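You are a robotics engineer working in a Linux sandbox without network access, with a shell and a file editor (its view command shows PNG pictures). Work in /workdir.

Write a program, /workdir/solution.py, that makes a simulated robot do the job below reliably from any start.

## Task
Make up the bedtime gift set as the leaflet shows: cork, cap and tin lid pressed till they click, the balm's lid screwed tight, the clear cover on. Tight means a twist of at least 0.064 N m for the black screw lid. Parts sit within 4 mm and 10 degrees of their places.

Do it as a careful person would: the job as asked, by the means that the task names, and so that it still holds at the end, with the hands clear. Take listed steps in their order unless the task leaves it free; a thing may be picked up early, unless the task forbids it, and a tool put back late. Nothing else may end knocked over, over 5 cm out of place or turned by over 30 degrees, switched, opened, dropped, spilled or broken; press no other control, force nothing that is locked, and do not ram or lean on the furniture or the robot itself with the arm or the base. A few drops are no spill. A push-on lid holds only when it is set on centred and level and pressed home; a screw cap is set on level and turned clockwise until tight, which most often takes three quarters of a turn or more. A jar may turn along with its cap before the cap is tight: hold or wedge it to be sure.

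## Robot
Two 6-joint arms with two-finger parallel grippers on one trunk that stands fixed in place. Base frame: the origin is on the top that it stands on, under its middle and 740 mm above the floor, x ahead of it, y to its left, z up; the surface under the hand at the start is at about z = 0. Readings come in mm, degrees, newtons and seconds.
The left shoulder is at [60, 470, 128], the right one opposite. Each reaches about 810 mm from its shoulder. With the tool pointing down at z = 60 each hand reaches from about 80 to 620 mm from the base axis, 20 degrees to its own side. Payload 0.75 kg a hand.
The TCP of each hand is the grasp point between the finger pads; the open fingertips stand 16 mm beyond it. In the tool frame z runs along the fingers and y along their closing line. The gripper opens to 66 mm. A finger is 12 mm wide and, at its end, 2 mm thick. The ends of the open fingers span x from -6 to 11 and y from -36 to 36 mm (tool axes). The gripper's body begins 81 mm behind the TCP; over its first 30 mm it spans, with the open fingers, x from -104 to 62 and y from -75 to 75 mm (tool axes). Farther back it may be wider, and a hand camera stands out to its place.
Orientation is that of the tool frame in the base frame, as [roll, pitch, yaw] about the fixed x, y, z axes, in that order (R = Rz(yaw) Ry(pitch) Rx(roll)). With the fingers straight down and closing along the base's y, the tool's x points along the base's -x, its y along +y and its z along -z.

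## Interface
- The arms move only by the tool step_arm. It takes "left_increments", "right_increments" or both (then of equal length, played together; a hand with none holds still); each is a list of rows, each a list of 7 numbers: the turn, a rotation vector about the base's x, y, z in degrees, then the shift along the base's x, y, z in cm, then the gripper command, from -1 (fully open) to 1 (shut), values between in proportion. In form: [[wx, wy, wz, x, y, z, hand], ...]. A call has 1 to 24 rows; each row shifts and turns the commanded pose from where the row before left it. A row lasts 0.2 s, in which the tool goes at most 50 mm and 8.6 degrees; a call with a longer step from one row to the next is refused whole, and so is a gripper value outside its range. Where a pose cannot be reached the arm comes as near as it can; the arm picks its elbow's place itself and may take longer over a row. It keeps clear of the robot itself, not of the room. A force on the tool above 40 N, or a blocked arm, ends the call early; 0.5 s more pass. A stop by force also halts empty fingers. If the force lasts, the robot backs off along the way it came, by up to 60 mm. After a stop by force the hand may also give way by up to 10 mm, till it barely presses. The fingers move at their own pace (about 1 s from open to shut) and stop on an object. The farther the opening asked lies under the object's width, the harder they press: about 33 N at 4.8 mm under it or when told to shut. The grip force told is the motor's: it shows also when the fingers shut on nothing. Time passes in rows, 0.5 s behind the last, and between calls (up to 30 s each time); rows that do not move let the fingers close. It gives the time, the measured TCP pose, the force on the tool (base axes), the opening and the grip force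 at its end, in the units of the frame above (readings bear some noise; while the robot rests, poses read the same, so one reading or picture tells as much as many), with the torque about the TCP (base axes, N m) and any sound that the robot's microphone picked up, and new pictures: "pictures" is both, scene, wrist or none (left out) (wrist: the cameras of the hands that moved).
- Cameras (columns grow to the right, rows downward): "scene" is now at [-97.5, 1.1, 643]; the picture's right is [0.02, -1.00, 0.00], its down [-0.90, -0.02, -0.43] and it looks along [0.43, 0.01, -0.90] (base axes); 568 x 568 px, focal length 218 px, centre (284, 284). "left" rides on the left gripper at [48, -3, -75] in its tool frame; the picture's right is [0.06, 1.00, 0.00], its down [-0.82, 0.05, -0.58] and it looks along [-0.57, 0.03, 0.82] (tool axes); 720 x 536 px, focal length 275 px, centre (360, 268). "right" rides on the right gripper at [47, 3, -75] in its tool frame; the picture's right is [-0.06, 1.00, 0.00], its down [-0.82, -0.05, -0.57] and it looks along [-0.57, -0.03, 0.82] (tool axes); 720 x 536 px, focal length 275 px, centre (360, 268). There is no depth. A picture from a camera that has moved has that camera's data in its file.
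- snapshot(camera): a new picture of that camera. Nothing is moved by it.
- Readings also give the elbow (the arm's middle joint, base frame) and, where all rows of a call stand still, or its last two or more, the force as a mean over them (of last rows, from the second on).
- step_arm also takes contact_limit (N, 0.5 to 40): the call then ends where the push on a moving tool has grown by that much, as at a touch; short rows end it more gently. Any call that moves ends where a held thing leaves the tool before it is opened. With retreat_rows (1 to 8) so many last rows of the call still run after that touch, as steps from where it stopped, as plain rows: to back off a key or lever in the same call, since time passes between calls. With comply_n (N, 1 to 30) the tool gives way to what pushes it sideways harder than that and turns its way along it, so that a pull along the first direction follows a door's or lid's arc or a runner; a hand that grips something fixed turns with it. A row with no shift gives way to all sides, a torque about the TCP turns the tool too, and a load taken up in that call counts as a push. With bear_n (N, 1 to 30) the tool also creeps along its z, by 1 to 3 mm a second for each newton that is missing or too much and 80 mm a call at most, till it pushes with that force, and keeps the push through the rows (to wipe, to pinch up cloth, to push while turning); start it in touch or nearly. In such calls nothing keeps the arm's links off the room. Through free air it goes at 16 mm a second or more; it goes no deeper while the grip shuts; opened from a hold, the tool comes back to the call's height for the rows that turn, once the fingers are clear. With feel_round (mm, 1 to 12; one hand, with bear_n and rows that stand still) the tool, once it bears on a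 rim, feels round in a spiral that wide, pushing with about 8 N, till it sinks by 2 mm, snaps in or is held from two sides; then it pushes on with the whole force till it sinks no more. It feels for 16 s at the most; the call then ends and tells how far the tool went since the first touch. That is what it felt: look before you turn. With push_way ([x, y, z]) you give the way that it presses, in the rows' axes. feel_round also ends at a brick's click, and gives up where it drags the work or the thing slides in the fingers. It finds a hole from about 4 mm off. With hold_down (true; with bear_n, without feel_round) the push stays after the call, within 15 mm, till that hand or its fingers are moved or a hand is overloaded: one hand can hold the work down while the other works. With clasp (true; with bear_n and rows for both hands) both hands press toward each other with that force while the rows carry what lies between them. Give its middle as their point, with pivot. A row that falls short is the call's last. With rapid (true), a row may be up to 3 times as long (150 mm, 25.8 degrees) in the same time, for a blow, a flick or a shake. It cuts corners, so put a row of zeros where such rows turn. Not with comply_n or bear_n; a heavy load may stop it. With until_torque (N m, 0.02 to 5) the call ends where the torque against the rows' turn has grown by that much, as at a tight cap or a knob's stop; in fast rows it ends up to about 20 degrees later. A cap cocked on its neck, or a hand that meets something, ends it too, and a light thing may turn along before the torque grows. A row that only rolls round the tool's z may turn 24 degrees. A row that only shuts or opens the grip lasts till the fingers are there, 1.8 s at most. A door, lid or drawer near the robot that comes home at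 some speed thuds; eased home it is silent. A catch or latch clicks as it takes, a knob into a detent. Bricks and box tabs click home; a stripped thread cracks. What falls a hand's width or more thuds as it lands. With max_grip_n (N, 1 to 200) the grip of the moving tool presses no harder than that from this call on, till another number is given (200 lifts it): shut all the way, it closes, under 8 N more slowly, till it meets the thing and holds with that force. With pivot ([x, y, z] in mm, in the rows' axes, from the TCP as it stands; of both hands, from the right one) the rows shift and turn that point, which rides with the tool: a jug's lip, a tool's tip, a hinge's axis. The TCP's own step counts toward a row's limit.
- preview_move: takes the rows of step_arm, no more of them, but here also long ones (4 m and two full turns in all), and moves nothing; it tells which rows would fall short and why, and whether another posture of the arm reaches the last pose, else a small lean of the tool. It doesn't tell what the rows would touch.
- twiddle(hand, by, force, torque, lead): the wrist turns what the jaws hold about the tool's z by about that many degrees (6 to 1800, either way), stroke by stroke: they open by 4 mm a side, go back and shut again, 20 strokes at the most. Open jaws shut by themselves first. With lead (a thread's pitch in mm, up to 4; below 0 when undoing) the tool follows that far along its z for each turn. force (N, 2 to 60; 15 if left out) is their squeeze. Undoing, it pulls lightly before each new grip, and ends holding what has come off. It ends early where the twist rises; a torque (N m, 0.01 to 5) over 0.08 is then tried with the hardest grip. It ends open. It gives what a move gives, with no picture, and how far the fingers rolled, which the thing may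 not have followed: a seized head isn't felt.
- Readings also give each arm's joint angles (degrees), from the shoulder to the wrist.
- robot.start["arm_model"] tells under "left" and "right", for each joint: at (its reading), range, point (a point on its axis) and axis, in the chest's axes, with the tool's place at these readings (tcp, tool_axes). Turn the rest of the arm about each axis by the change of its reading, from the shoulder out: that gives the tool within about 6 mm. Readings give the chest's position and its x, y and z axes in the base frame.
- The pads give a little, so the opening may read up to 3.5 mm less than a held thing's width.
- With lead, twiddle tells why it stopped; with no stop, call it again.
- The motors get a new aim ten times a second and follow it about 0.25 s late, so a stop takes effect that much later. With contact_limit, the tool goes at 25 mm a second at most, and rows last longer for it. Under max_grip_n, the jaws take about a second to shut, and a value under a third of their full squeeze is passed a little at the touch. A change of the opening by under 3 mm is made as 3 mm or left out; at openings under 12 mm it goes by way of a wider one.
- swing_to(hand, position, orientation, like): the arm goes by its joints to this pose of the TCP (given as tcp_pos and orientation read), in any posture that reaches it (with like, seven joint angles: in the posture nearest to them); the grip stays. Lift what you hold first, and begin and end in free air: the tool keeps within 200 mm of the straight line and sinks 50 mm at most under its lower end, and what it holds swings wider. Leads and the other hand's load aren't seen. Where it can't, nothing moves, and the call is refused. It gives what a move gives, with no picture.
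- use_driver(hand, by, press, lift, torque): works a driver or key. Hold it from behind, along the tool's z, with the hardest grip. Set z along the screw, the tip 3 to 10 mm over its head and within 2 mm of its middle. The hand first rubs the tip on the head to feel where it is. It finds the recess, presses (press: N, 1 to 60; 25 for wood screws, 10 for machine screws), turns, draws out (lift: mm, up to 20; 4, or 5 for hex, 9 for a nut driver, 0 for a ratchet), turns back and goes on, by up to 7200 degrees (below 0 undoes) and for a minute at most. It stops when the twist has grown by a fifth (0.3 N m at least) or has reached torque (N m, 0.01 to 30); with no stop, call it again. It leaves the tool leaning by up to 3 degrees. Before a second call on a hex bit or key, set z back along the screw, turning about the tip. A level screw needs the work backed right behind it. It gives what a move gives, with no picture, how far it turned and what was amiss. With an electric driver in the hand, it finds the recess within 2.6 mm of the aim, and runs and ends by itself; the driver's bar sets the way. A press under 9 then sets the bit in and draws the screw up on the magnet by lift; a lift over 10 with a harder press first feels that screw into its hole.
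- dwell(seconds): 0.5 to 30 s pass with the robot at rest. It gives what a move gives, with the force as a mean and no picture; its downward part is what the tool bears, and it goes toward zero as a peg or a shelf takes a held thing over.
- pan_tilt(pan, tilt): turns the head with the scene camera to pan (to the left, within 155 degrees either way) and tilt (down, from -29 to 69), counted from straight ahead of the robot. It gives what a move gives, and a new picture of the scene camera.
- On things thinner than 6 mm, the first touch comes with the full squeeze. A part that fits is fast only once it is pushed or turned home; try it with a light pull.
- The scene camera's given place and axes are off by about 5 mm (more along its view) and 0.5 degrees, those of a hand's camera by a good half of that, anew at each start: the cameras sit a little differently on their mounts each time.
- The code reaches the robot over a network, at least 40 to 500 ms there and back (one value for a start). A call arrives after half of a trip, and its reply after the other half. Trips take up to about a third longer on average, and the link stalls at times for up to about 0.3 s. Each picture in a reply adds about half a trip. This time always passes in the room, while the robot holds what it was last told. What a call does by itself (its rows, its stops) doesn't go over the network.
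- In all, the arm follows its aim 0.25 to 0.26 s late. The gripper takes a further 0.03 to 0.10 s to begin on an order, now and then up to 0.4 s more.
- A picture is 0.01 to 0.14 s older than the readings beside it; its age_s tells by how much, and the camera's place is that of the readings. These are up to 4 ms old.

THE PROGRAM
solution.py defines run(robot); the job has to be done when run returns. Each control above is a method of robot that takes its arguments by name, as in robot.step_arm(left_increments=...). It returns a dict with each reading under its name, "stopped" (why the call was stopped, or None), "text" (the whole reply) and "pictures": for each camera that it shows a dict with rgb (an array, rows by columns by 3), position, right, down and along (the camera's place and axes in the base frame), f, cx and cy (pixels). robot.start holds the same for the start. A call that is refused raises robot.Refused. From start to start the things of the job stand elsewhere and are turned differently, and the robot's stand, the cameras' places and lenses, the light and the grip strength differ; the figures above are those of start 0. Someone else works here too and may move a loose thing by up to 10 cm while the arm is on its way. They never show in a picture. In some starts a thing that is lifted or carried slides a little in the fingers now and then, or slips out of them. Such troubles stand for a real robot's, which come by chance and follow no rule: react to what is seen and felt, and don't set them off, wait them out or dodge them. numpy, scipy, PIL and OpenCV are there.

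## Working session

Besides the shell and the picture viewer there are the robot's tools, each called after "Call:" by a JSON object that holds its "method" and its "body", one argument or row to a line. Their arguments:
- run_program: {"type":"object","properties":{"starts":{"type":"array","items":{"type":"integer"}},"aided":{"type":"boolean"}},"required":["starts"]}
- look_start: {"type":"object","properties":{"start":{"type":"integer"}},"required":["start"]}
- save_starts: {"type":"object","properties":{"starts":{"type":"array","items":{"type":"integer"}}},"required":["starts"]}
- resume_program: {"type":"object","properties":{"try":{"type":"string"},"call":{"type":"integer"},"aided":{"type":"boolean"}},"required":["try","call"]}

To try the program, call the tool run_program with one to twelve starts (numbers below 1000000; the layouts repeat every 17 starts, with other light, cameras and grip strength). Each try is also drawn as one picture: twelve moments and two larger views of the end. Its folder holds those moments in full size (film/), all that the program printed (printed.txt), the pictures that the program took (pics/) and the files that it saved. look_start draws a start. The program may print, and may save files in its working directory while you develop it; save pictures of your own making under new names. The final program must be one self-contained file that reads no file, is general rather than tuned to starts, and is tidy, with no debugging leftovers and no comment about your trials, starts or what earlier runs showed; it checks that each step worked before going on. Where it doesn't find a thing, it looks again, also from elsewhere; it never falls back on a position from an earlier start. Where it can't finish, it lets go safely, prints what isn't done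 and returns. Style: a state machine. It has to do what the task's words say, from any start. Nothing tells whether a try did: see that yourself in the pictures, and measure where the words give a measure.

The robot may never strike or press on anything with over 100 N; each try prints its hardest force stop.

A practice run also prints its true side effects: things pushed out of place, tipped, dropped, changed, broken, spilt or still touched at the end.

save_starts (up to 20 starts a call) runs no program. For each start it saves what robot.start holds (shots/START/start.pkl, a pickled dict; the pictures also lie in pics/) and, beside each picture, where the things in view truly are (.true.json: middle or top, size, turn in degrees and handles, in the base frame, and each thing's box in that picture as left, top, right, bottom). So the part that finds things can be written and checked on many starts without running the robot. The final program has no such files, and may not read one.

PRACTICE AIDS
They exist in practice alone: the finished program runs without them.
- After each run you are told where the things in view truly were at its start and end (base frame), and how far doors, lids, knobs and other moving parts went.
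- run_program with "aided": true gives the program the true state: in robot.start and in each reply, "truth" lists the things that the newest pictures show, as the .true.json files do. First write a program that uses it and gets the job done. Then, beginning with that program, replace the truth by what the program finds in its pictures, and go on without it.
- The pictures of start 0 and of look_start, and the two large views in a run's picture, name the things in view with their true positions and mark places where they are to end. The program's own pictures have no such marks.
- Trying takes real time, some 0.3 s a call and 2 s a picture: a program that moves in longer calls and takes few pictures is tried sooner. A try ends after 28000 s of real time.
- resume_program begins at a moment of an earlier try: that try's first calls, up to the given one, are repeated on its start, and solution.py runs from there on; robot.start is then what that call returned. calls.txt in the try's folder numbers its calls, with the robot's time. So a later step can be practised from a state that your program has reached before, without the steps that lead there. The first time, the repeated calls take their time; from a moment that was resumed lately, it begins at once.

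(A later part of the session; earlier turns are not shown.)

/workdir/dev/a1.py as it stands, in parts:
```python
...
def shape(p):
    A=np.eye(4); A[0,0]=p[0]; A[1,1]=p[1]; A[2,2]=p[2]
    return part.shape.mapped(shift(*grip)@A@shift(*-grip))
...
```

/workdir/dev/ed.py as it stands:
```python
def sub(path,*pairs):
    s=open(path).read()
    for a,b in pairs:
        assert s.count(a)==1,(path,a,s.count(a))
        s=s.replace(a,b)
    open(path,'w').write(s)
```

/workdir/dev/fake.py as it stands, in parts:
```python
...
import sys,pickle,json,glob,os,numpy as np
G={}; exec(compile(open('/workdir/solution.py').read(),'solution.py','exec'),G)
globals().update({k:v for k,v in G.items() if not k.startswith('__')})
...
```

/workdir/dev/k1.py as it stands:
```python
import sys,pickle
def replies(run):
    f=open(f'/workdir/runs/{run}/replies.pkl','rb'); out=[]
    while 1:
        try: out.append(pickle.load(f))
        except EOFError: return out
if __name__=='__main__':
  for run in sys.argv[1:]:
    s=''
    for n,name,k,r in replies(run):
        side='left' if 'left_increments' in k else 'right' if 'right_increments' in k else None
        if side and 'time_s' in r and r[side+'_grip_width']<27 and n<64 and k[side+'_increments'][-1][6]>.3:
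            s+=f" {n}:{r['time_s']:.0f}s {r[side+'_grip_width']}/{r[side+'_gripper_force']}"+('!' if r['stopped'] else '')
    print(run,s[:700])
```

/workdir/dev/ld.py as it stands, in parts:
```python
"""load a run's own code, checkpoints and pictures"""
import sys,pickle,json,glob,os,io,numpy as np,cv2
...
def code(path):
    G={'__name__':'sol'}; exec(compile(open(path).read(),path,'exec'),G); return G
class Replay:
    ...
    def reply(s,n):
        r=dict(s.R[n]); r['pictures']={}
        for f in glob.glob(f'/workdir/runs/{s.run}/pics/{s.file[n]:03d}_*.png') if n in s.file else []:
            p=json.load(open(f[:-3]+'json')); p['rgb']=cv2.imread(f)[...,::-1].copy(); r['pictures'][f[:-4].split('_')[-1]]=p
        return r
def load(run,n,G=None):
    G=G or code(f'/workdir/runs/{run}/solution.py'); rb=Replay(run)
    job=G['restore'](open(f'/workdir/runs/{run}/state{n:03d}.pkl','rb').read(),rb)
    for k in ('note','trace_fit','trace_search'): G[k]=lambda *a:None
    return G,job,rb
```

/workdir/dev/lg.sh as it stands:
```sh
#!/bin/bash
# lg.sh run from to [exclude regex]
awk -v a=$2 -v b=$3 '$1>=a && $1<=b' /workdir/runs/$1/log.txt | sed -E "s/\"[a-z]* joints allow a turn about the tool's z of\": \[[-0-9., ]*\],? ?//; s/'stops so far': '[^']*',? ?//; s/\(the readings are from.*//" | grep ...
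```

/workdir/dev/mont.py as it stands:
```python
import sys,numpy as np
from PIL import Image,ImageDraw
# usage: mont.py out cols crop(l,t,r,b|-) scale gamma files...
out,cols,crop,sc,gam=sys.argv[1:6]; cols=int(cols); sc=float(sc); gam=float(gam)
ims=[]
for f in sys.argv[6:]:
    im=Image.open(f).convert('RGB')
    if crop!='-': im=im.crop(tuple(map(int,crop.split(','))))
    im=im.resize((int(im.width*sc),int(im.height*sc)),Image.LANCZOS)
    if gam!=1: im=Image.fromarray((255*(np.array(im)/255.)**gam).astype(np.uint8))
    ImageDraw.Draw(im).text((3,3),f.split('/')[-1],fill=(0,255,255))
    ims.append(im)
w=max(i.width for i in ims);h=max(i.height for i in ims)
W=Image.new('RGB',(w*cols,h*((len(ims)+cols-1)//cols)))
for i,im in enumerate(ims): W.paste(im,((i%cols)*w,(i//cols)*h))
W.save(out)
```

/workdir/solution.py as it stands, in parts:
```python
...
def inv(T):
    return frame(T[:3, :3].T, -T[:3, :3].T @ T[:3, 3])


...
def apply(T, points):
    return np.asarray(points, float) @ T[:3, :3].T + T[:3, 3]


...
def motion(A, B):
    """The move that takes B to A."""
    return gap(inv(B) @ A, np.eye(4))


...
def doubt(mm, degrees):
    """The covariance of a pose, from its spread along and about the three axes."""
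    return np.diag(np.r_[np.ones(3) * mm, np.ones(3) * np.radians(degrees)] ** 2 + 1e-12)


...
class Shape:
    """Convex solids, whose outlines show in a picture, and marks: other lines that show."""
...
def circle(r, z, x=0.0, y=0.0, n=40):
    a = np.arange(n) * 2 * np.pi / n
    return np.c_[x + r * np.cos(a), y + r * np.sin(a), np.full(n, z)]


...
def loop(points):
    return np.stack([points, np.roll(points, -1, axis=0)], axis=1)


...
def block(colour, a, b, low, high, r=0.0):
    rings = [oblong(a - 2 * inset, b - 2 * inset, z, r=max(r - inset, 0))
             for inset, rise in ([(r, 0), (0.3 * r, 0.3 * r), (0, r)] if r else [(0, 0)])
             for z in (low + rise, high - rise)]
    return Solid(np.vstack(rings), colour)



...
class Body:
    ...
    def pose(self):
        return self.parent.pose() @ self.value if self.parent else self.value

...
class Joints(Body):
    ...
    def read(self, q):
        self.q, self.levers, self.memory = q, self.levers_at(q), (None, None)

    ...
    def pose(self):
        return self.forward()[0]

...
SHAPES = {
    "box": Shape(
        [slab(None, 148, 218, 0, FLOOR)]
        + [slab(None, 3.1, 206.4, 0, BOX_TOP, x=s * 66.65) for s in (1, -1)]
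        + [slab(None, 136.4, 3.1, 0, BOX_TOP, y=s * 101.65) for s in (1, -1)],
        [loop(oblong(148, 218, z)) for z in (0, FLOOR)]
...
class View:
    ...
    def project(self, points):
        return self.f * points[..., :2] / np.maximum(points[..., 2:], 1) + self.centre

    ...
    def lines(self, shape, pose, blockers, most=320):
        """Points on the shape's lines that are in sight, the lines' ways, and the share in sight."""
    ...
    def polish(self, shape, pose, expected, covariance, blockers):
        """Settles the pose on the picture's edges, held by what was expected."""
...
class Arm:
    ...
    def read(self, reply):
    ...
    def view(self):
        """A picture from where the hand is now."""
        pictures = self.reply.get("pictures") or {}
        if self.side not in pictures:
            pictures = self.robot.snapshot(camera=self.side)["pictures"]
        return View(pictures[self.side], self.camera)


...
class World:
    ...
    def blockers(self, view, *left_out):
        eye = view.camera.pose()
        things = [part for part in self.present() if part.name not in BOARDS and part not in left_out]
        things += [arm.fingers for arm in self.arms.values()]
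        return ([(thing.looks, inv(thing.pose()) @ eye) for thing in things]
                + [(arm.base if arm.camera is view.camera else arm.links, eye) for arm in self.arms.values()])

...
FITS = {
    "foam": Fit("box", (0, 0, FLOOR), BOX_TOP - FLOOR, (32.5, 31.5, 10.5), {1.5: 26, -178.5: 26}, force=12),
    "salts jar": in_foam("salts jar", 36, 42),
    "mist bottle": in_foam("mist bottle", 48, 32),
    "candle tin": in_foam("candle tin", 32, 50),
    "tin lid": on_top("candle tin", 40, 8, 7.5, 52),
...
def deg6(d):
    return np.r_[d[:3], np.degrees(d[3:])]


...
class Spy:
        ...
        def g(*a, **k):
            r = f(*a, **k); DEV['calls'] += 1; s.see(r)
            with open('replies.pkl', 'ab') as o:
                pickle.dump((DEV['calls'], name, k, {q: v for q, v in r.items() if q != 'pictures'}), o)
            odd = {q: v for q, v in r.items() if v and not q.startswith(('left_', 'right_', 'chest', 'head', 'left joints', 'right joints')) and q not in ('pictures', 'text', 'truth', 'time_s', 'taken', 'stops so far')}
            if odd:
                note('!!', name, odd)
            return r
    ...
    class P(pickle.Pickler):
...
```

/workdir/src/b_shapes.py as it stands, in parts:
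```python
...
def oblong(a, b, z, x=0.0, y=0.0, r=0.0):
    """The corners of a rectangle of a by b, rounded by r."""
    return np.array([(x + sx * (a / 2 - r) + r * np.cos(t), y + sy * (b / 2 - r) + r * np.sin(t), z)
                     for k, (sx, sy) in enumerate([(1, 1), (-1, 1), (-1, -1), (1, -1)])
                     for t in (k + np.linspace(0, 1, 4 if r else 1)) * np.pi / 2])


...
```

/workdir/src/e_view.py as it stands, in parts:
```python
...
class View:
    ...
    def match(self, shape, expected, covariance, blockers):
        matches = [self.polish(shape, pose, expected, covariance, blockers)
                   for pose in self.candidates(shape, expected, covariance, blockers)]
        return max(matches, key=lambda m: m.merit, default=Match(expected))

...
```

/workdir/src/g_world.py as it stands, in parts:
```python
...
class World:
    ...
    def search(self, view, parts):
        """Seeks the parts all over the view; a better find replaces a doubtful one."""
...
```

```bash
cd /workdir
W=150 dev/lg.sh 014_start13 0 400 'search|CHECK|map|hover|grip err' | awk '/STATE approach tea/{p=1} p' | grep -v "STATE" | head -48
```

```text
169 419 plan right tea caddy cost 2.41 yaw -7.55 9.79 lean 0.01 spin 0.00 stretch 0.83
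170 424 fit goods board ok s0.98 v0.31 u2 [0.77 -0.48 -0.61 -0.02 -0.09 0.1]
170 424 fit balm jar ok s0.85 v1.00 u3 [-0.47 0.26 0.38 -0.13 -0.06 -0.02]
170 424 fit green roll-on ok s0.63 v1.00 u11 [-2. -1.11 0.61 0.12 -0.14 -2.7]
170 424 fit purple roll-on ok s0.59 v0.77 u4 [-0.63 0.13 -0.05 0.19 -0.17 0.38]
170 424 fit tea caddy ok s0.68 v1.00 u7 [0.23 0.17 -0.67 -0.13 -0.12 0.]
170 424 fit screw lid ok s0.69 v0.62 u10 [-1.57 -0.22 0.04 -0.01 -0.02 1.74]
171 428 fit tea caddy ok s0.65 v1.00 u3 [0.03 -0.47 -0.17 0.05 -0.22 0.17]
173 430 closed 26.90 of 28 force 32.90
174 432 fit tea caddy ok s0.74 v1.00 u3 wide [6.61 -1.14 -2.64 -0.88 -4.69 -0.05]
174 432 in hand vs plan [2.52 0.33 -2.19 -0.88 4.5 -0.05] width 26.90
175 437 fit tea caddy ok s0.70 v1.00 u6 [0.07 -0.35 -0.04 0.04 -0.07 -0.18]
175 437 fit box ok s0.63 v0.63 u4 [-0.83 0.27 0.83 -0.07 0.1 0.26]
175 437 fit foam ok s0.93 v0.39 u1 [0.55 0.28 -0.11 -0.06 -0.08 0.04]
177 442 fit tea caddy ok s0.70 v1.00 u2 [-0.01 -0.17 -0.04 -0. 0.01 -0.1]
177 442 fit box ok s0.80 v0.61 u3 [-0.32 0.02 -0.01 -0.05 0.19 0.12]
177 442 fit foam ok s0.87 v0.35 u1 [0.01 0.17 -0.09 -0.02 -0.03 0.06]
178 444 fit tea caddy ok s0.70 v1.00 u1 [0.01 -0.13 0. -0.05 -0.02 -0.03]
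178 444 fit box ok s0.85 v0.62 u2 [0.24 -0.07 -0.02 -0.04 0.07 -0.03]
178 444 fit foam ok s0.87 v0.35 u1 [0.29 -0. -0.08 -0. -0.03 -0.07]
182 451 sunk 12.50 [-0.18 -1.41 15.34 -0.91 0.52 0.37] [-2.2, -6.5, 0.9]
183 453 down [0.96 0.93 4.31 0.44 -0.61 0.18] [1.6, 0.1, 13.9]
184 454 down [2.89 1.49 2.49 0.93 -0.54 -0.08] [2.4, 1.4, 14.7]
184 454 fit tea caddy ok s0.69 v0.85 u4 wide [-7.14 1.26 2.58 0.94 8.69 0.84]
184 454 fit box ok s0.60 v0.54 u3 [-0.41 0.14 -0.43 -0.01 0.16 0.08]
184 454 fit foam BAD s0.41 v0.22 u67 [-2.27 2.35 -0.26 0.03 -0.03 -0.02]
184 454 seen [-4.18 1.46 5.22 0.4 8.11 0.81] entry 20.00 ([239.0, -24.0, 44.0], -79.0, 11, [11.0, 78.0])
186 459 fit tea caddy ok s0.69 v1.00 u3 wide [-5.02 -0.98 -2.01 -1.58 7.57 -0.03]
186 459 fit box ok s0.60 v0.55 u1 [0.13 0.53 0.18 0.09 -0.06 -0.02]
186 459 fit foam ok s0.88 v0.20 u2 [-0.3 0.09 0.19 -0.01 -0.1 -0.2]
188 464 fit tea caddy ok s0.71 v1.00 u3 wide [-1.49 0.16 4.68 -0.59 -1.41 -0.43]
188 464 fit box ok s0.71 v0.57 u1 [-0.12 0.2 0.21 0.07 -0.11 0.06]
188 464 fit foam ok s0.91 v0.27 u1 [-0.25 0.09 0.18 -0.02 -0.04 0.07]
192 472 sunk 11.33 [0.8 -0.27 16.46 -0.58 0.11 0.15] [-1.0, -4.8, 2.9]
193 474 down [1.8 0.98 -0.8 0.35 -0.41 -0.08] [0.1, -0.3, 10.0]
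193 474 fit tea caddy ok s0.80 v0.78 u6 wide [6.24 0.17 -4.01 0.95 -0.17 0.39]
193 474 fit box ok s0.64 v0.47 u0 [0.17 -0.01 0.03 0.03 0.01 0.02]
193 474 fit foam ok s0.86 v0.22 u1 [0.12 0.08 0.04 0.03 -0.03 0.16]
193 474 seen [7.58 2.16 -4.76 1.28 -0.39 0.19] entry 20.00 ([242.0, -24.0, 36.0], -80.0, 1, [6.0, 67.0])
195 480 fit tea caddy ok s0.66 v1.00 u1 [0.03 -0.21 -0.11 -0.17 0. -0.03]
195 480 fit box ok s0.68 v0.55 u1 [-0.12 0.14 0.14 -0.04 -0.02 -0.04]
195 480 fit foam ok s0.88 v0.25 u1 [-0.02 0.17 0.01 -0.05 -0.05 -0.08]
196 482 fit tea caddy ok s0.65 v1.00 u0 [0.05 -0.04 -0.05 -0.04 -0.01 -0.04]
196 482 fit box ok s0.68 v0.55 u3 [-0.3 0.08 -0.16 -0.04 -0.01 -0.04]
196 482 fit foam ok s0.87 v0.25 u2 [-0.26 0.14 -0.08 -0.04 -0.06 -0.]
198 487 sunk 10.53 [-0.02 -0.02 20.09 -0.43 0.11 0.31] [-1.5, -5.0, 1.4]
199 488 sunk 6 [-0.37 -0.65 18.58 -0.73 0.25 0.65] [-0.8, -4.4, 1.5]
200 490 sunk 9 [-0.44 -1.45 14.23 -1.17 0.31 -0.04] [-2.2, -8.9, -0.1]
```

View /workdir/runs/014_start1/film.png

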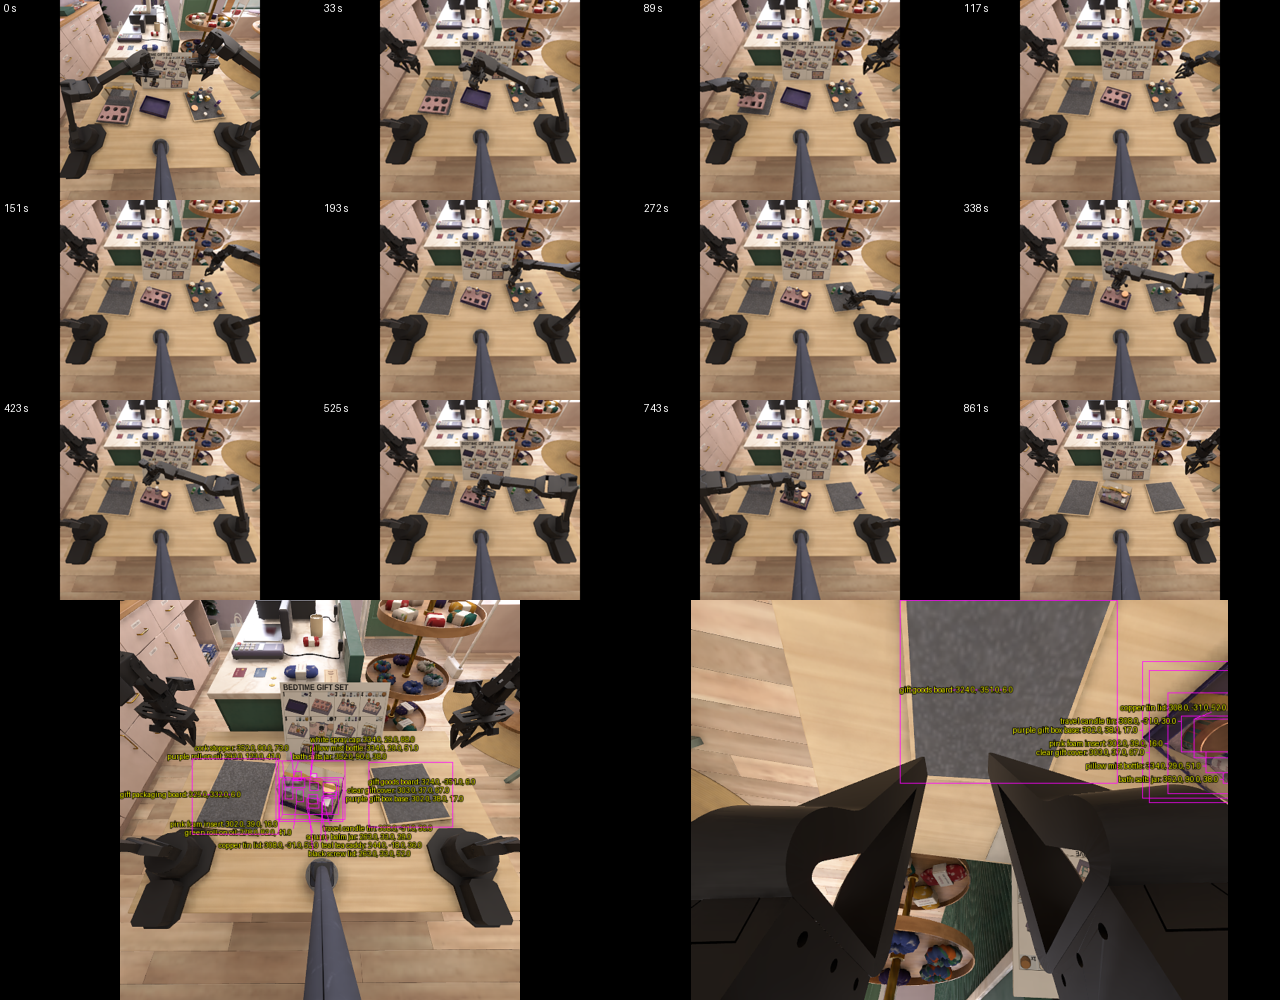

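```bash
cd /workdir/runs/014_start13; W=140 ../../dev/lg.sh 014_start13 201 230 'search|CHECK|map|hover|grip err' | grep -E "caddy" | head -12; ls v17[0-4]* v193* v20[0-9]* | tr '\n' ' '
```

```text
202 494 fit tea caddy ok s0.71 v0.77 u1 wide [-4.45 -0.67 0.9 -0.75 8.63 0.58]
204 499 fit tea caddy ok s0.67 v1.00 u7 wide [-8.64 0.82 3.71 0.1 4.25 0.65]
206 504 fit tea caddy ok s0.65 v1.00 u1 [-0.1 -0.05 0.18 -0.07 -0.03 -0.05]
209 511 fit tea caddy ok s0.62 v0.74 u1 [-0.03 -0.12 0.08 -0.08 -0. 0.03]
209 511 STATE release tea caddy
210 513 STATE inspect tea caddy
211 516 fit tea caddy ok s0.91 v0.83 u10 wide [8.86 1.68 -5.44 1.25 -6.79 -0.01]
211 516 RESULT tea caddy True [8.42 3.17 -5.42 2.39 -6.47 -0.02] ([241.0, -23.0, 36.0], -80.0, 0, [6.0, 66.0]) box ([262.0, 53.0, 17.0], -80
211 516 TROUBLE inspect the tea caddy does not sit in its place
211 516 STATE recover tea caddy
213 519 STATE approach tea caddy
213 519 plan right tea caddy cost 9.14 yaw -170.27 -170.17 lean 6.93 spin 0.00 stretch 0.82
v170_2.jpg v171_3.jpg v174_4.jpg v193_1.jpg v202_4.jpg v204_5.jpg v206_6.jpg v209_7.jpg 
```

```bash
cd /workdir/runs/014_start13; python3 ../../dev/mont.py /tmp/m.png 2 400,60,1100,640 1.0 1 v171_3.jpg v174_4.jpg v193_1.jpg v211_*.jpg
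```

```text
(no output)
```

View /tmp/m.png

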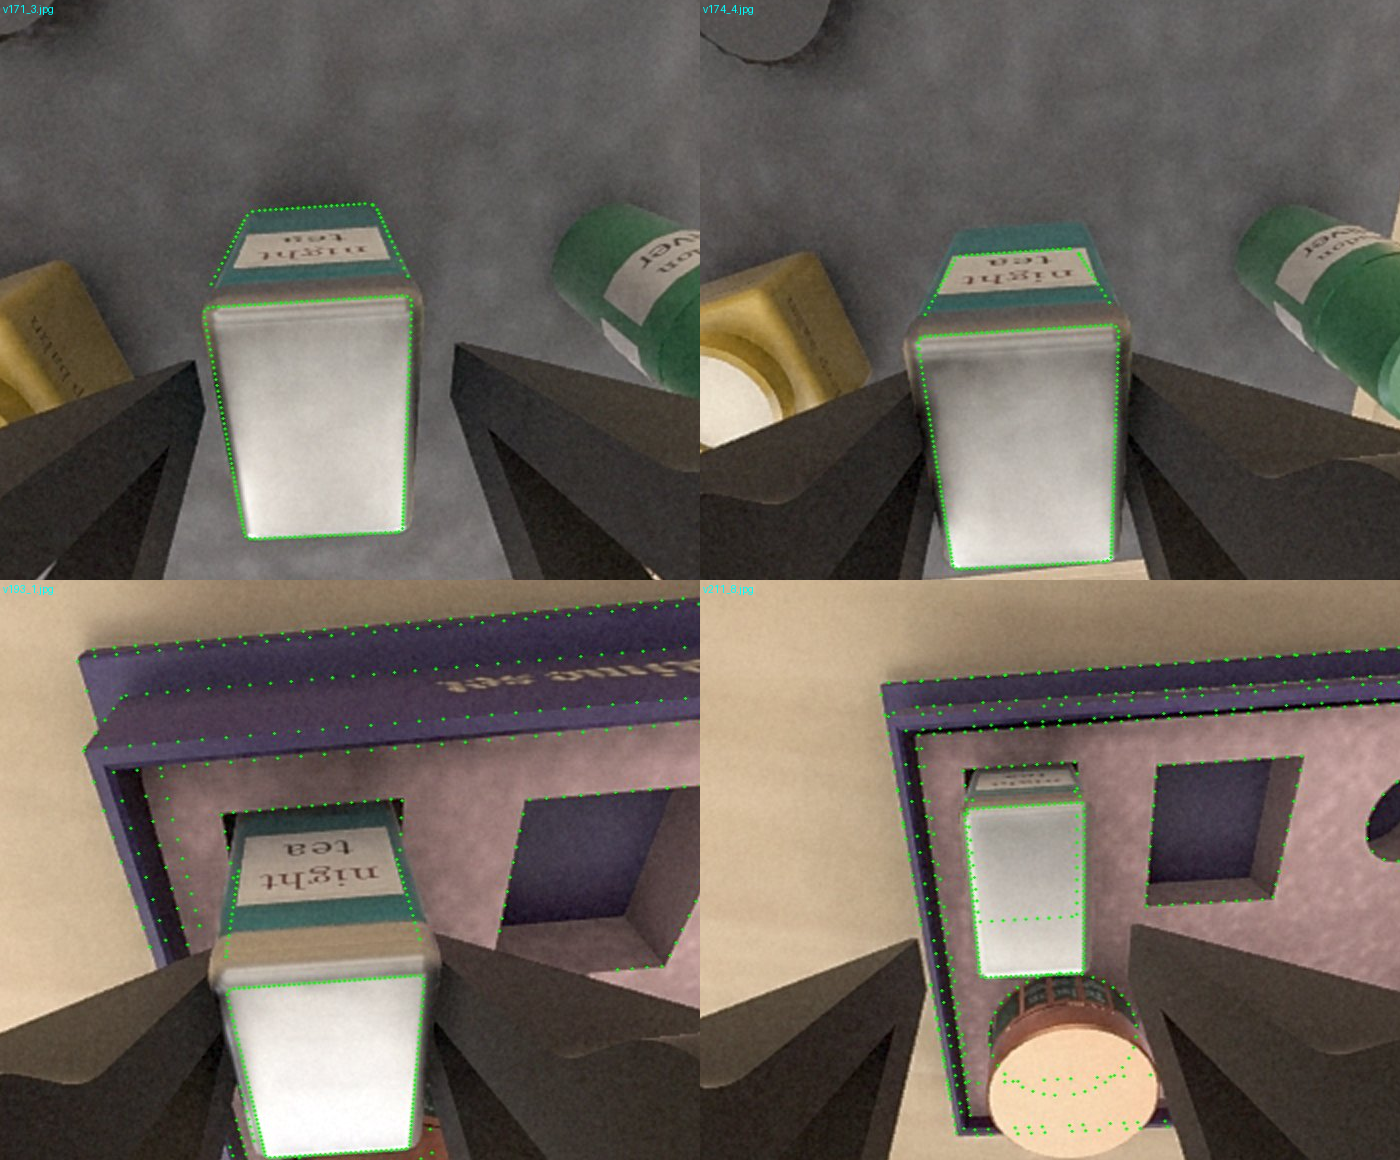

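```bash
cd /workdir; cat > dev/s1.py <<'EOF'
import sys,re,glob,collections,numpy as np
S=collections.defaultdict(list)
for f in glob.glob(f'/workdir/runs/{sys.argv[1]}_*/log.txt'):
    st=('','')
    for l in open(f):
        m=re.search(r'STATE (\w+) (.*)',l)
        if m: st=m.groups()
        m=re.search(r'fit (.*) (ok|BAD) s([\d.]+) v([\d.]+) u(\d+) (wide)?',l)
        if m and (m[1]==st[1] or m[1] in('box','foam') and st[0] in('carry','insert','inspect')):
            k='host' if m[1]!=st[1] else {'approach':'free','grasp':'free','inspect':'seat'}.get(st[0],'held')
            S[m[1],k].append((float(m[3]),m[2]=='BAD',bool(m[6])))
for p in sorted({k[0] for k in S}):
    print(f'{p:15}',' | '.join(f"{k} n{len(v)} s{np.median(v[:,0]):.2f} min{v[:,0].min():.2f} bad{int(v[:,1].sum())} wide{int(v[:,2].sum())}" for k in('free','held','seat','host') if (p,k) in S for v in [np.array(S[p,k])]))
EOF
python3 dev/s1.py 014
cat > dev/s2.py <<'EOF'
import sys,re,glob
for f in sorted(glob.glob(f'/workdir/runs/{sys.argv[1]}_*/log.txt')):
    out=[];last=None;t0=0
    for l in open(f):
        m=re.match(r'\s*(\d+)\s+(\d+) STATE (choose|finish) (.*)',l)
        if m: out.append(f"{m[4].split()[0][:5]}@{m[1]}:{int(m[2])-t0}"); t0=int(m[2])
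    print(f.split('/')[-2][4:],' '.join(out))
EOF
python3 dev/s2.py 014
```

```text
balm jar        free n3 s0.78 min0.75 bad0 wide0 | held n4 s0.72 min0.68 bad0 wide0 | seat n1 s0.91 min0.91 bad0 wide0
box             host n423 s0.66 min0.23 bad15 wide12
candle tin      free n18 s0.59 min0.50 bad0 wide0 | held n24 s0.63 min0.59 bad0 wide2 | seat n6 s0.66 min0.60 bad0 wide0
cork            free n18 s0.84 min0.66 bad0 wide1 | held n40 s0.72 min0.60 bad0 wide22 | seat n12 s0.80 min0.58 bad0 wide0
cover           free n3 s0.82 min0.81 bad0 wide0 | held n5 s0.78 min0.76 bad0 wide0 | seat n1 s0.79 min0.79 bad0 wide0
foam            free n21 s0.75 min0.22 bad1 wide3 | seat n8 s0.80 min0.71 bad0 wide2 | host n369 s0.87 min0.21 bad2 wide0
green roll-on   free n6 s0.68 min0.63 bad0 wide2 | held n8 s0.63 min0.58 bad0 wide0 | seat n2 s0.80 min0.79 bad0 wide1
mist bottle     free n18 s0.57 min0.53 bad0 wide0 | held n22 s0.55 min0.50 bad0 wide0 | seat n6 s0.72 min0.61 bad0 wide0
purple roll-on  free n3 s0.66 min0.62 bad0 wide0 | held n4 s0.64 min0.59 bad0 wide1 | seat n1 s0.80 min0.80 bad0 wide0
salts jar       free n18 s0.85 min0.80 bad0 wide0 | held n24 s0.82 min0.78 bad0 wide2 | seat n6 s0.95 min0.86 bad0 wide0
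screw lid       free n3 s0.74 min0.51 bad0 wide0 | held n4 s0.66 min0.63 bad0 wide0 | seat n1 s0.87 min0.87 bad0 wide0
spray cap       free n21 s0.86 min0.68 bad0 wide3 | held n79 s0.73 min0.60 bad0 wide45 | seat n13 s0.87 min0.77 bad0 wide1
tea caddy       free n28 s0.69 min0.55 bad0 wide8 | held n86 s0.71 min0.48 bad0 wide41 | seat n9 s0.90 min0.87 bad0 wide9
tin lid         free n18 s0.70 min0.56 bad0 wide4 | held n23 s0.71 min0.60 bad0 wide7 | seat n10 s0.84 min0.77 bad0 wide0
start0 None@12:65 foam@118:228 salts@134:42 mist@147:38 candl@163:41 tin@188:59 spray@300:256 cork@321:52 tea@373:120
start1 None@12:60 foam@29:49 salts@42:36 mist@56:37 candl@69:33 tin@91:49 spray@158:140 cork@188:71 tea@223:82 balm@235:35 screw@256:92 green@289:85 purpl@302:40 cover@318:46 cover@318:0
start13 None@12:56 foam@45:71 salts@60:38 mist@71:32 candl@84:32 tin@96:31 spray@116:45 cork@169:114 tea@238:147
start2 None@12:60 foam@58:108 salts@71:36 mist@84:37 candl@97:34 tin@112:34 spray@142:69 cork@170:62 tea@249:182
start5 None@12:70 foam@89:154 salts@104:38 mist@115:31 candl@128:33 tin@148:44 spray@180:65 cork@210:68 tea@260:110
start8 None@12:67 foam@29:48 salts@48:51 mist@63:44 candl@77:41 tin@101:57 spray@138:94 cork@180:104 tea@243:155
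```

```bash
cd /workdir; W=140 dev/lg.sh 014_start1 91 160 'search|CHECK|map|grip err|fit (box|foam|goods|tea|balm|green|purple|screw|cork|mist)' | head -64
```

```text
 91 264 fit tin lid ok s0.85 v0.80 u1 [0.61 0.12 -1.34 -0.08 -0.21 0.02]
 91 264 RESULT tin lid True [0.16 -0.18 -1.81 -0.26 -0.48 0.] ([310.0, -34.0, 52.0], 70.0, 0, [46.0, 58.0]) box ([304.0, 36.0, 17.0], -110.0
 91 264 STATE choose tin lid
 91 264 STATE approach spray cap
 91 264 plan right spray cap cost 6.00 yaw 37.42 55.89 lean 14.06 spin 45.00 stretch 0.90
 92 269 fit spray cap ok s0.96 v1.00 u9 [0.84 0.51 0.82 0.05 0.16 -0.09]
 92 269 STATE grasp spray cap
 93 272 fit spray cap ok s0.86 v1.00 u2 [0.54 0.31 0.29 0.01 -0.06 0.]
 99 278 closed 23.80 of 25 force 33.60
100 280 fit spray cap ok s0.86 v0.72 u1 [-0.08 -0.1 -0.27 -0.15 1.74 -0.23]
100 280 in hand vs plan [2. 0.32 0.32 0.65 -1.24 -0.39] width 23.80
100 280 STATE carry spray cap
101 284 fit spray cap ok s0.70 v0.78 u2 [-0.03 -0.02 -0.03 -0.53 0.2 -0.07]
101 284 STATE insert spray cap
103 289 fit spray cap ok s0.73 v0.78 u0 [0.04 0.02 -0.1 -0.07 0.04 -0.]
103 289 hover [-0.19 -0.59 -17.54 -0.07 0.29 0.] over 5.24
104 292 sunk 10.24 [-0.31 0.01 4.04 -1.12 0.45 -0.06] [-8.3, -15.2, -2.9]
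105 293 down [1.19 2.13 0.06 0.61 -0.15 0.16] [4.6, 9.8, 13.7]
105 293 fit spray cap ok s0.67 v0.38 u2 wide [1.37 1.51 -1.21 3.22 0.23 -1.26]
105 293 seen [1.82 3.75 -0.68 3.47 1.38 -1.17] entry 12.30 ([338.0, 27.0, 88.0], 116.0, 3, [75.0, 102.0])
107 298 fit spray cap ok s0.76 v0.72 u1 wide [-1.42 -1.48 1.26 -2.97 0.44 -0.97]
107 298 hover [0.17 1.82 -21.3 2.49 1.01 0.] over 9.00
108 300 fit spray cap ok s0.72 v0.79 u1 [0.01 0.01 -0.03 -0.33 -0.02 -0.28]
108 300 hover [1.39 -0.13 -19.98 1.56 -0.28 0.] over 7.68
109 302 hover [-0.42 0.27 -20.46 1.33 -0.71 0.] over 8.16
110 304 sunk 13.16 [1.09 -0.6 9.98 -2.29 1.26 -0.96] [-8.7, -15.1, -2.2]
111 306 sunk 6 [1.2 0.17 6.37 -2.34 1.18 -0.78] [1.8, 3.6, 4.6]
112 308 down [0.87 2.24 0.5 0.46 -0.13 0.61] [5.2, 10.2, 13.6]
112 308 fit spray cap ok s0.61 v0.34 u1 wide [1.95 1.69 -1.73 2.18 0.01 0.87]
112 308 seen [1.65 3.88 -1.25 2.39 0.76 1.42] entry 12.30 ([338.0, 27.0, 88.0], 119.0, 3, [75.0, 102.0])
114 312 fit spray cap ok s0.76 v0.72 u1 wide [-2.13 -1.61 1.83 -1.49 1.47 -0.27]
114 312 hover [0.75 3.54 -18.54 2.01 -0.42 0.] over 6.24
115 315 fit spray cap ok s0.78 v0.71 u0 [-0.06 -0.05 -0. -0.36 0.46 -0.02]
115 315 hover [2.01 -1.31 -19.36 1.15 -0.86 0.] over 7.06
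116 317 hover [0.07 0.72 -19.17 1.51 -0.62 0.] over 6.87
117 319 sunk 11.87 [1. -1.95 11.51 -2.4 0.9 -0.07] [-2.0, -4.5, 1.2]
118 321 sunk 6 [1.54 -0.52 11.02 -2.14 0.75 0.13] [2.2, 2.3, 3.5]
119 323 sunk 9 [0.73 -0.88 9.9 -2.21 1.03 -0.22] [-7.7, -14.5, -0.6]
120 323 fit spray cap ok s0.72 v0.72 u0 [0.04 0.05 -0.07 0.07 -0.13 -0.14]
120 323 seen [0.75 -0.46 9.95 -2.11 0.87 -0.31] entry 12.30 ([338.0, 25.0, 98.0], 117.0, 2, [85.0, 111.0])
122 328 fit spray cap ok s0.74 v0.73 u0 [-0.03 -0. 0. -0.22 0.2 -0.36]
122 328 hover [0.86 0.72 -14.25 0.28 -0.12 0.] over 1.95
123 330 fit spray cap ok s0.73 v0.74 u1 [0.03 0.03 -0.07 -0.22 0.23 0.03]
123 330 hover [0.69 -1.79 -15.72 -0.06 -0.11 -0.] over 3.42
124 332 hover [0.42 0.14 -14.91 0.29 -0.09 0.] over 2.61
125 334 sunk 7.61 [0.74 -0.56 13.19 -0.52 0.1 0.25] [-5.5, -9.2, -1.1]
126 336 sunk 6 [0.83 -0.66 12.78 -0.74 0.12 0.32] [-1.5, -4.8, 2.3]
127 338 sunk 9 [0.3 -0.66 9.08 -0.69 0.21 -0.05] [2.2, 4.6, 5.3]
128 340 down [0.43 2.12 0.67 0.63 -0.27 0.04] [5.6, 9.7, 9.6]
128 340 fit spray cap ok s0.72 v0.38 u3 wide [5.44 2.62 -3.83 -1.26 -3.11 10.32]
128 340 seen [4.23 6.44 -3.05 0.95 -3.65 10.33] entry 12.30 ([338.0, 27.0, 89.0], 118.0, 5, [75.0, 103.0])
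130 344 fit spray cap ok s0.71 v0.74 u6 wide [-5.65 -1.76 3.94 0.94 3.56 1.19]
130 344 hover [5.32 2.88 -27.18 0.04 -3.22 -0.] over 14.88
132 349 fit spray cap ok s0.77 v0.72 u0 [-0.01 -0.03 0.06 -0.04 0.13 -0.35]
132 349 hover [-0.63 0.08 -17.05 0.13 -0.1 0.] over 4.75
133 352 sunk 9.75 [0.72 0.72 8.89 -0.71 0.35 -0.63] [-1.3, -3.1, 2.6]
134 353 down [1.56 2.6 0.62 0.7 -0.43 -0.11] [3.2, 6.9, 12.3]
134 353 fit spray cap ok s0.67 v0.38 u1 wide [1.36 0.73 -1.14 0.23 1.13 0.16]
134 353 seen [2.07 3.11 -0.27 0.42 0.68 0.04] entry 12.30 ([338.0, 28.0, 89.0], 107.0, 6, [75.0, 103.0])
134 353 TROUBLE insert the spray cap does not go into its place
134 353 STATE recover spray cap
135 355 STATE carry spray cap
136 357 fit spray cap ok s0.67 v0.71 u0 wide [-1.46 -0.73 1.13 0.17 -1.34 1.46]
136 357 STATE insert spray cap
```

```bash
cd /workdir/dev; cat > a4.py <<'EOF'
from ld import *
import sys
G=code('/workdir/solution.py'); globals().update({k:v for k,v in G.items() if not k.startswith('__') and k!='run'})
ims=[]
for run,ns in (('014_start13',(171,193,211,214,215)),('014_start1',(190,)),('014_start2',(171,)),('014_start8',(182,))):
    rb=Replay(run)
    for n in ns:
        if n not in rb.file: continue
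        p=list(rb.reply(n)['pictures'].values())[0]
        ims.append(cv2.resize((255*(p['rgb'][90:340,250:500]/255.)**.75).astype(np.uint8)[...,::-1],None,fx=1.5,fy=1.5,interpolation=cv2.INTER_CUBIC))
while len(ims)%4: ims.append(ims[0]*0)
cv2.imwrite('/tmp/m.png',np.vstack([np.hstack(ims[i:i+4]) for i in range(0,len(ims),4)]))
EOF
python3 a4.py
```

```text
(no output)
```

View /tmp/m.png

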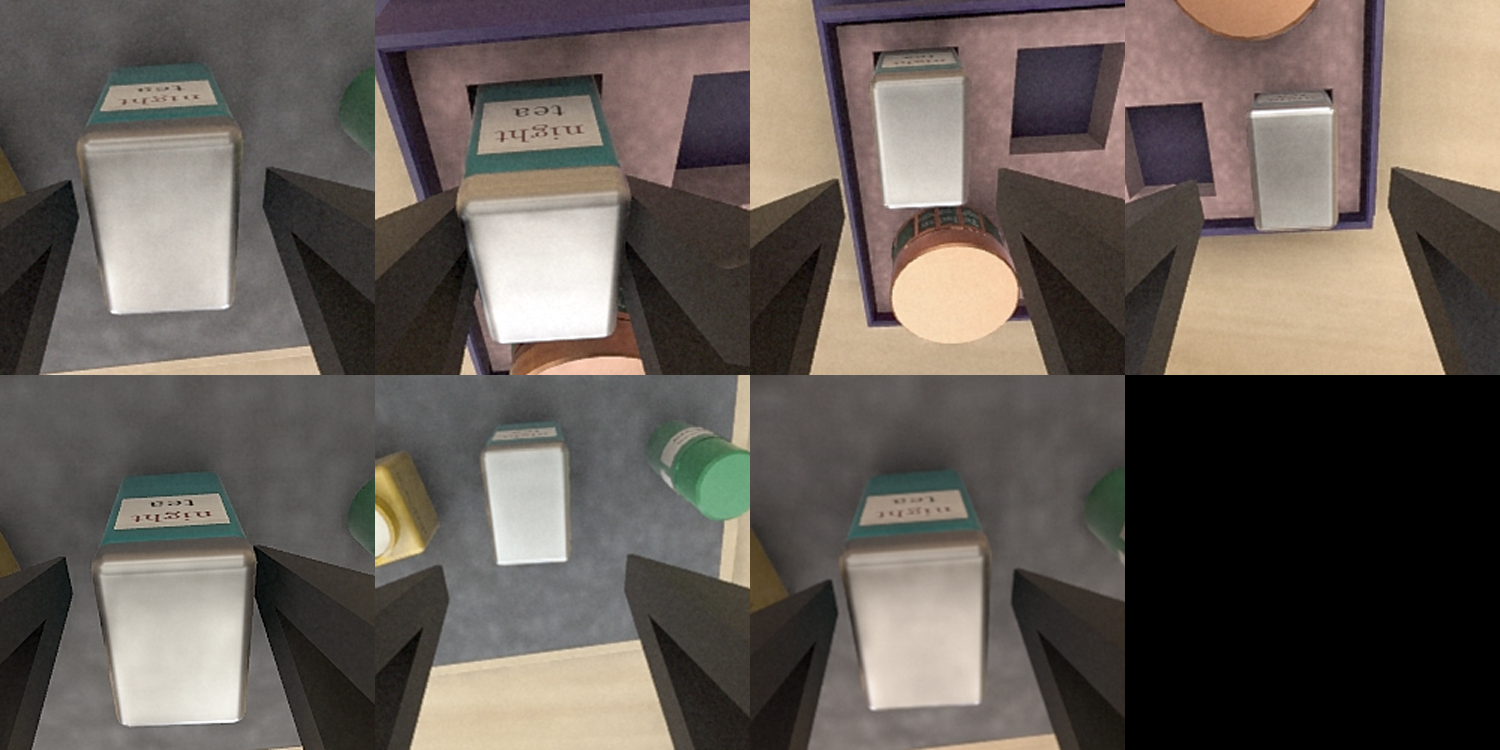

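```bash
cd /workdir/dev; cat > cal.py <<'EOF'
"""samples(name, runs): views of a part with a prior pose; evaluate/tune shape models on them"""
from ld import *
import re
G=code('/workdir/solution.py'); globals().update({k:v for k,v in G.items() if not k.startswith('__') and k!='run'})
def samples(name,runs):
    out=[]
    for d in sorted(sum((glob.glob(f'/workdir/runs/{r}*') for r in runs),[])):
        run=d.split('/')[-1]; L=open(d+'/log.txt').read().split('\n')
        st=[(int(l.split()[0]),l.split()[3],' '.join(l.split()[4:])) for l in L if ' STATE ' in l]
        for i,(n,s,p) in enumerate(st):
            if not os.path.exists(f'{d}/state{n:03d}.pkl'): continue
            def take(job,rb,kind,k,pose,cov):
                w=job.world; part=w.parts[name]; r=rb.reply(k)
                if 'time_s' not in r or not r['pictures']: return
                job.arm.read(r); v=job.arm.view(); T=inv(v.camera.pose())@pose() 
                out.append(dict(tag=f'{run[4:]}:{k}',kind=kind,view=v,pose=T,cov=cov,bl=w.blockers(v,part),width=job.arm.width,grip=job.plan and job.plan.hold))
            if s=='carry' and p==name and st[i-1][1]=='grasp':
                _,job,rb=load(run,n,G); g=st[i-1][0]; per=bool(job.part.shape.period)
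                take(job,rb,'held',n,lambda:job.arm.pose()@inv(job.plan.hold),doubt((1.5,1.5,1.5),(.7,.7,1.5*per)))
                if n+1 in rb.file: take(job,rb,'held',n+1,lambda:job.arm.pose()@inv(job.plan.hold),doubt((1.5,1.5,1.5),(.7,.7,1.5*per)))
                take(job,rb,'pre',g+1,lambda:job.home,doubt((1.5,1.5,.7),(.3,.3,1.5*per)))
                take(job,rb,'hover',g,lambda:job.home,doubt((1.5,1.5,.7),(.3,.3,1.5*per)))
            if s=='approach' and st[i-1][1]=='choose' and st[i-1][2]==name:
                _,job,rb=load(run,n,G); f=FITS[name]; P=job.world.parts
                take(job,rb,'seat',n,lambda:P[f.host].pose()@f.place,doubt(.6,(.5,.5,1*bool(P[name].shape.period))))
    return out
def fitall(S,shape,quick=True):
    for s in S:
        sh=shape(s) if callable(shape) else shape
        s['m']=s['view'].polish(sh,s['m'].pose,s['pose'],s['cov'],s['bl']) if quick and 'm' in s else s['view'].match(sh,s['pose'],s['cov'],s['bl'])
    return np.mean([s['m'].merit for s in S])
def tune(S,make,p,steps,rounds=3):
    p=np.array(p,float); best=fitall(S,make(*p),False)
    for r in range(rounds):
        for i in np.flatnonzero(steps):
            for sg in (1,-1):
                while 1:
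                    keep=[s['m'] for s in S]; q=p.copy(); q[i]+=sg*steps[i]/2**r; v=fitall(S,make(*q))
                    if v>best+3e-4: p,best=q,v
                    else:
                        for s,m in zip(S,keep): s['m']=m
                        break
        best=fitall(S,make(*p),False); print(p.round(2),round(best,3),flush=True)
    return p
def report(S,shape,wide=None):
    fitall(S,shape,False)
    for k in ('hover','pre','held','seat'):
        T=[s for s in S if s['kind']==k]
        if not T: continue
        D=np.array([deg6(motion(s['m'].pose,s['pose'])) for s in T]); g=[]
        for s in T:
            m=s['view'].match(shape(s) if callable(shape) else shape,s['pose'],s['cov']+doubt(4,(5,5,3*(s['cov'][5,5]>1e-8))),s['bl']); g.append(m.merit-s['m'].merit)
        print(f"{k:5} n{len(T)} s{np.mean([s['m'].support for s in T]):.2f} min{min(s['m'].support for s in T):.2f} mean{D.mean(0)[:5].round(1)} sd{D.std(0)[:3].round(1)} widegain {np.mean(g):.2f} max {max(g):.2f}")
def draw(S,shape,out='/tmp/m.png',half=75,z=2.4):
    ims=[]
    for s in S:
        v=s['view']; sh=shape(s) if callable(shape) else shape; u=v.project(apply(s['m'].pose,v.lines(sh,s['m'].pose,s['bl'])[0])); c=(u.min(0)+u.max(0))/2
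        M=np.array([[z,0,half*z-c[0]*z],[0,z,half*z-c[1]*z]]); n=int(2*half*z)
        im=cv2.warpAffine((255*(v.rgb/255.)**.75).astype(np.uint8)[...,::-1].copy(),M,(n,n),flags=cv2.INTER_CUBIC)
        for x in (u[::2]-c+half)*z: cv2.circle(im,tuple(np.int32(x*16)),14,(0,255,0),-1,cv2.LINE_AA,4)
        cv2.putText(im,s['tag']+' '+s['kind'],(3,12),0,.4,(255,255,0)); ims.append(im)
    while len(ims)%4: ims.append(ims[0]*0)
    cv2.imwrite(out,np.vstack([np.hstack(ims[i:i+4]) for i in range(0,len(ims),4)]))
EOF
cat > c2.py <<'EOF'
from cal import *
S=samples('tea caddy',['014']); report(S,SHAPES['tea caddy'])
def make(a,b,r,la,lb,lz,lr,w,z0,z1):
    lab=[loop(np.array([(s*a/2,y*w/2,z) for y,z in ((1,z0),(-1,z0),(-1,z1),(1,z1))])) for s in (1,-1)]
    return Shape([block("teal",a,b,0,lz+4,r),block("metal",la,lb,lz,60,lr)],lab,period=180)
p=tune(S[::2]+S[1::8],make,[39.2,27.2,1.5,40,28,50.5,1.8,21,17,40],[.4,.4,.5,.4,.4,1,.5,.8,2,2])
report(S,make(*p)); draw(S[:4]+S[-4:],make(*p),half=85,z=2.1)
EOF
time python3 c2.py
```

```text
hover n6 s0.73 min0.69 mean[-0.1 -0.  -1.2 -0.  -0.1] sd[ 0.4  0.5  0.3] widegain 0.13 max 0.18
pre   n6 s0.68 min0.62 mean[-0.2  0.  -0.4  0.  -0.2] sd[ 0.4  0.3  0.4] widegain 0.10 max 0.16
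held  n12 s0.69 min0.63 mean[ 0.6  0.2  0.1  0.8 -0.2] sd[ 1.1  0.3  1. ] widegain 0.04 max 0.12
seat  n1 s0.71 min0.71 mean[ 0.3  0.4 -3.1 -0.1 -0.1] sd[ 0.  0.  0.] widegain 0.25 max 0.25
[ 40.   27.2   1.   38.8  27.2  52.5   1.8  22.6  21.   42. ] 0.687
[ 40.    27.2    0.5   39.    27.2   53.     1.55  22.6   21.    42.  ] 0.694
[ 40.1   27.2    0.5   39.    27.2   53.     1.55  22.6   21.5   42.5 ] 0.697
hover n6 s0.76 min0.71 mean[ 0.   0.5 -0.7 -0.2  0.1] sd[ 0.4  0.5  0.3] widegain 0.05 max 0.12
pre   n6 s0.75 min0.73 mean[ 0.6 -0.1 -0.9 -0.5  0.4] sd[ 0.5  0.5  0.3] widegain 0.06 max 0.07
held  n12 s0.69 min0.63 mean[ 0.8 -0.1  0.5 -0.1  0.7] sd[ 1.   0.2  1.1] widegain 0.02 max 0.05
seat  n1 s0.69 min0.69 mean[ 0.2  0.5 -2.   0.7  0.1] sd[ 0.  0.  0.] widegain 0.14 max 0.14
real	0m39.795s
user	0m52.089s
sys	0m0.472s
```

View /tmp/m.png

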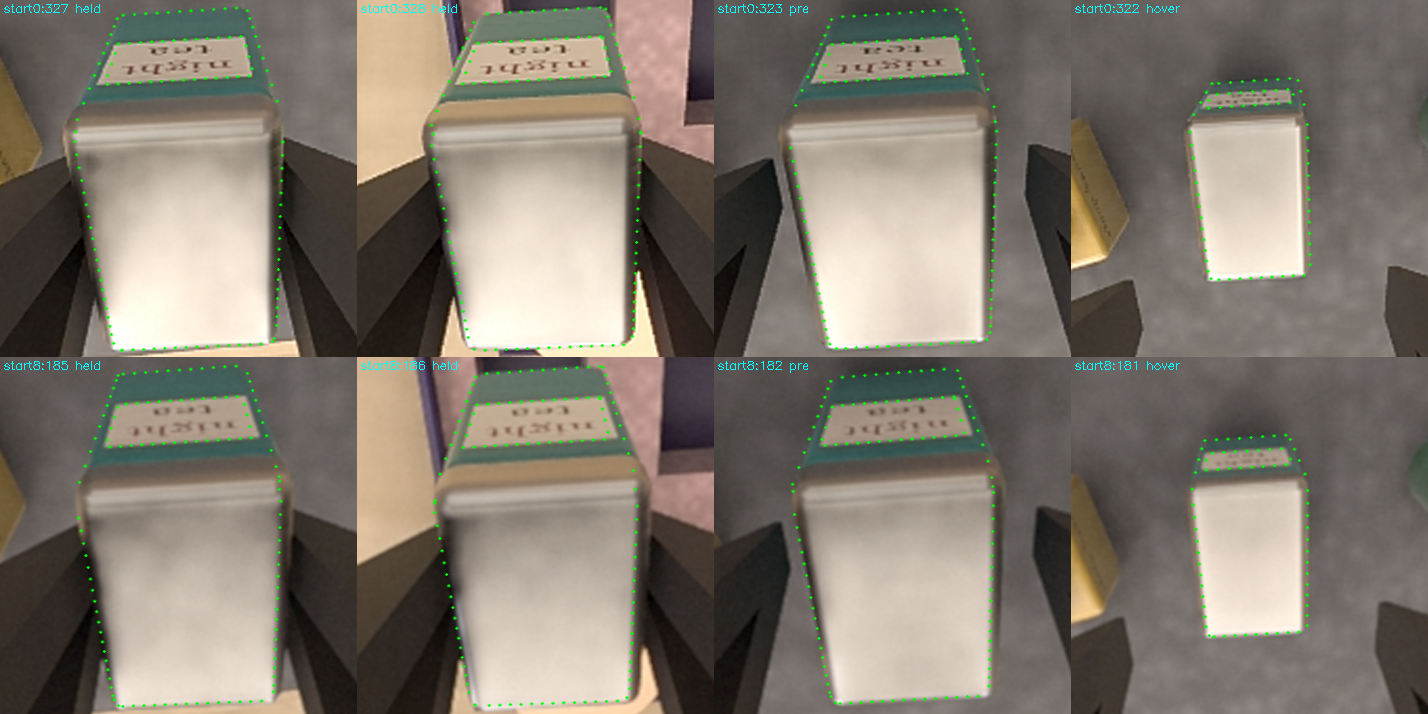

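```bash
cd /workdir/dev; cat > c2.py <<'EOF'
from cal import *
S=samples('tea caddy',['014'])
def make(a,b,r,la,lb,lz,lr,w,z0,z1,ta,tb,lt):
    lab=[loop(np.array([(s*a/2,y*w/2,z) for y,z in ((1,z0),(-1,z0),(-1,z1),(1,z1))])) for s in (1,-1)]
    return Shape([block("teal",a,b,0,lz+4,r),block("metal",la,lb,lz,lt,lr)],lab+[loop(oblong(ta,tb,60,r=1))],period=180)
p=tune(S[::2]+S[1::8],make,[40,28,1.5,41,29,51,2,22.8,19,41,37.5,25,59.8],[0,.3,.5,.4,.4,1,.5,.5,1.5,1.5,.6,.4,.3])
report(S,make(*p)); draw(S[:4]+S[-4:],make(*p),half=85,z=2.1)
EOF
time python3 c2.py
```

```text
[ 40.   28.    1.5  39.8  29.   52.    2.   23.3  22.   41.   37.5  25.   59.8] 0.663
[ 40.   28.    1.5  39.8  29.   52.    2.   23.3  22.   42.5  37.5  25.   59.8] 0.696
[ 40.    28.     1.5   39.8   28.8   52.     2.    23.3   22.38  42.88  37.35  25.    59.8 ] 0.709
hover n6 s0.74 min0.65 mean[-0.2 -0.1 -0.3  0.   0.1] sd[ 0.3  0.5  0.2] widegain 0.01 max 0.04
pre   n6 s0.79 min0.75 mean[ 0.3 -0.1 -0.7 -0.1  0.5] sd[ 0.5  0.6  0.2] widegain 0.01 max 0.02
held  n12 s0.69 min0.60 mean[ 0.6 -0.   0.8  0.2  0.4] sd[ 1.1  0.2  1.1] widegain 0.01 max 0.06
seat  n1 s0.75 min0.75 mean[-0.3  0.4 -1.6 -0.3  0.6] sd[ 0.  0.  0.] widegain 0.04 max 0.04
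real	0m41.027s
user	0m50.339s
sys	0m0.419s
```

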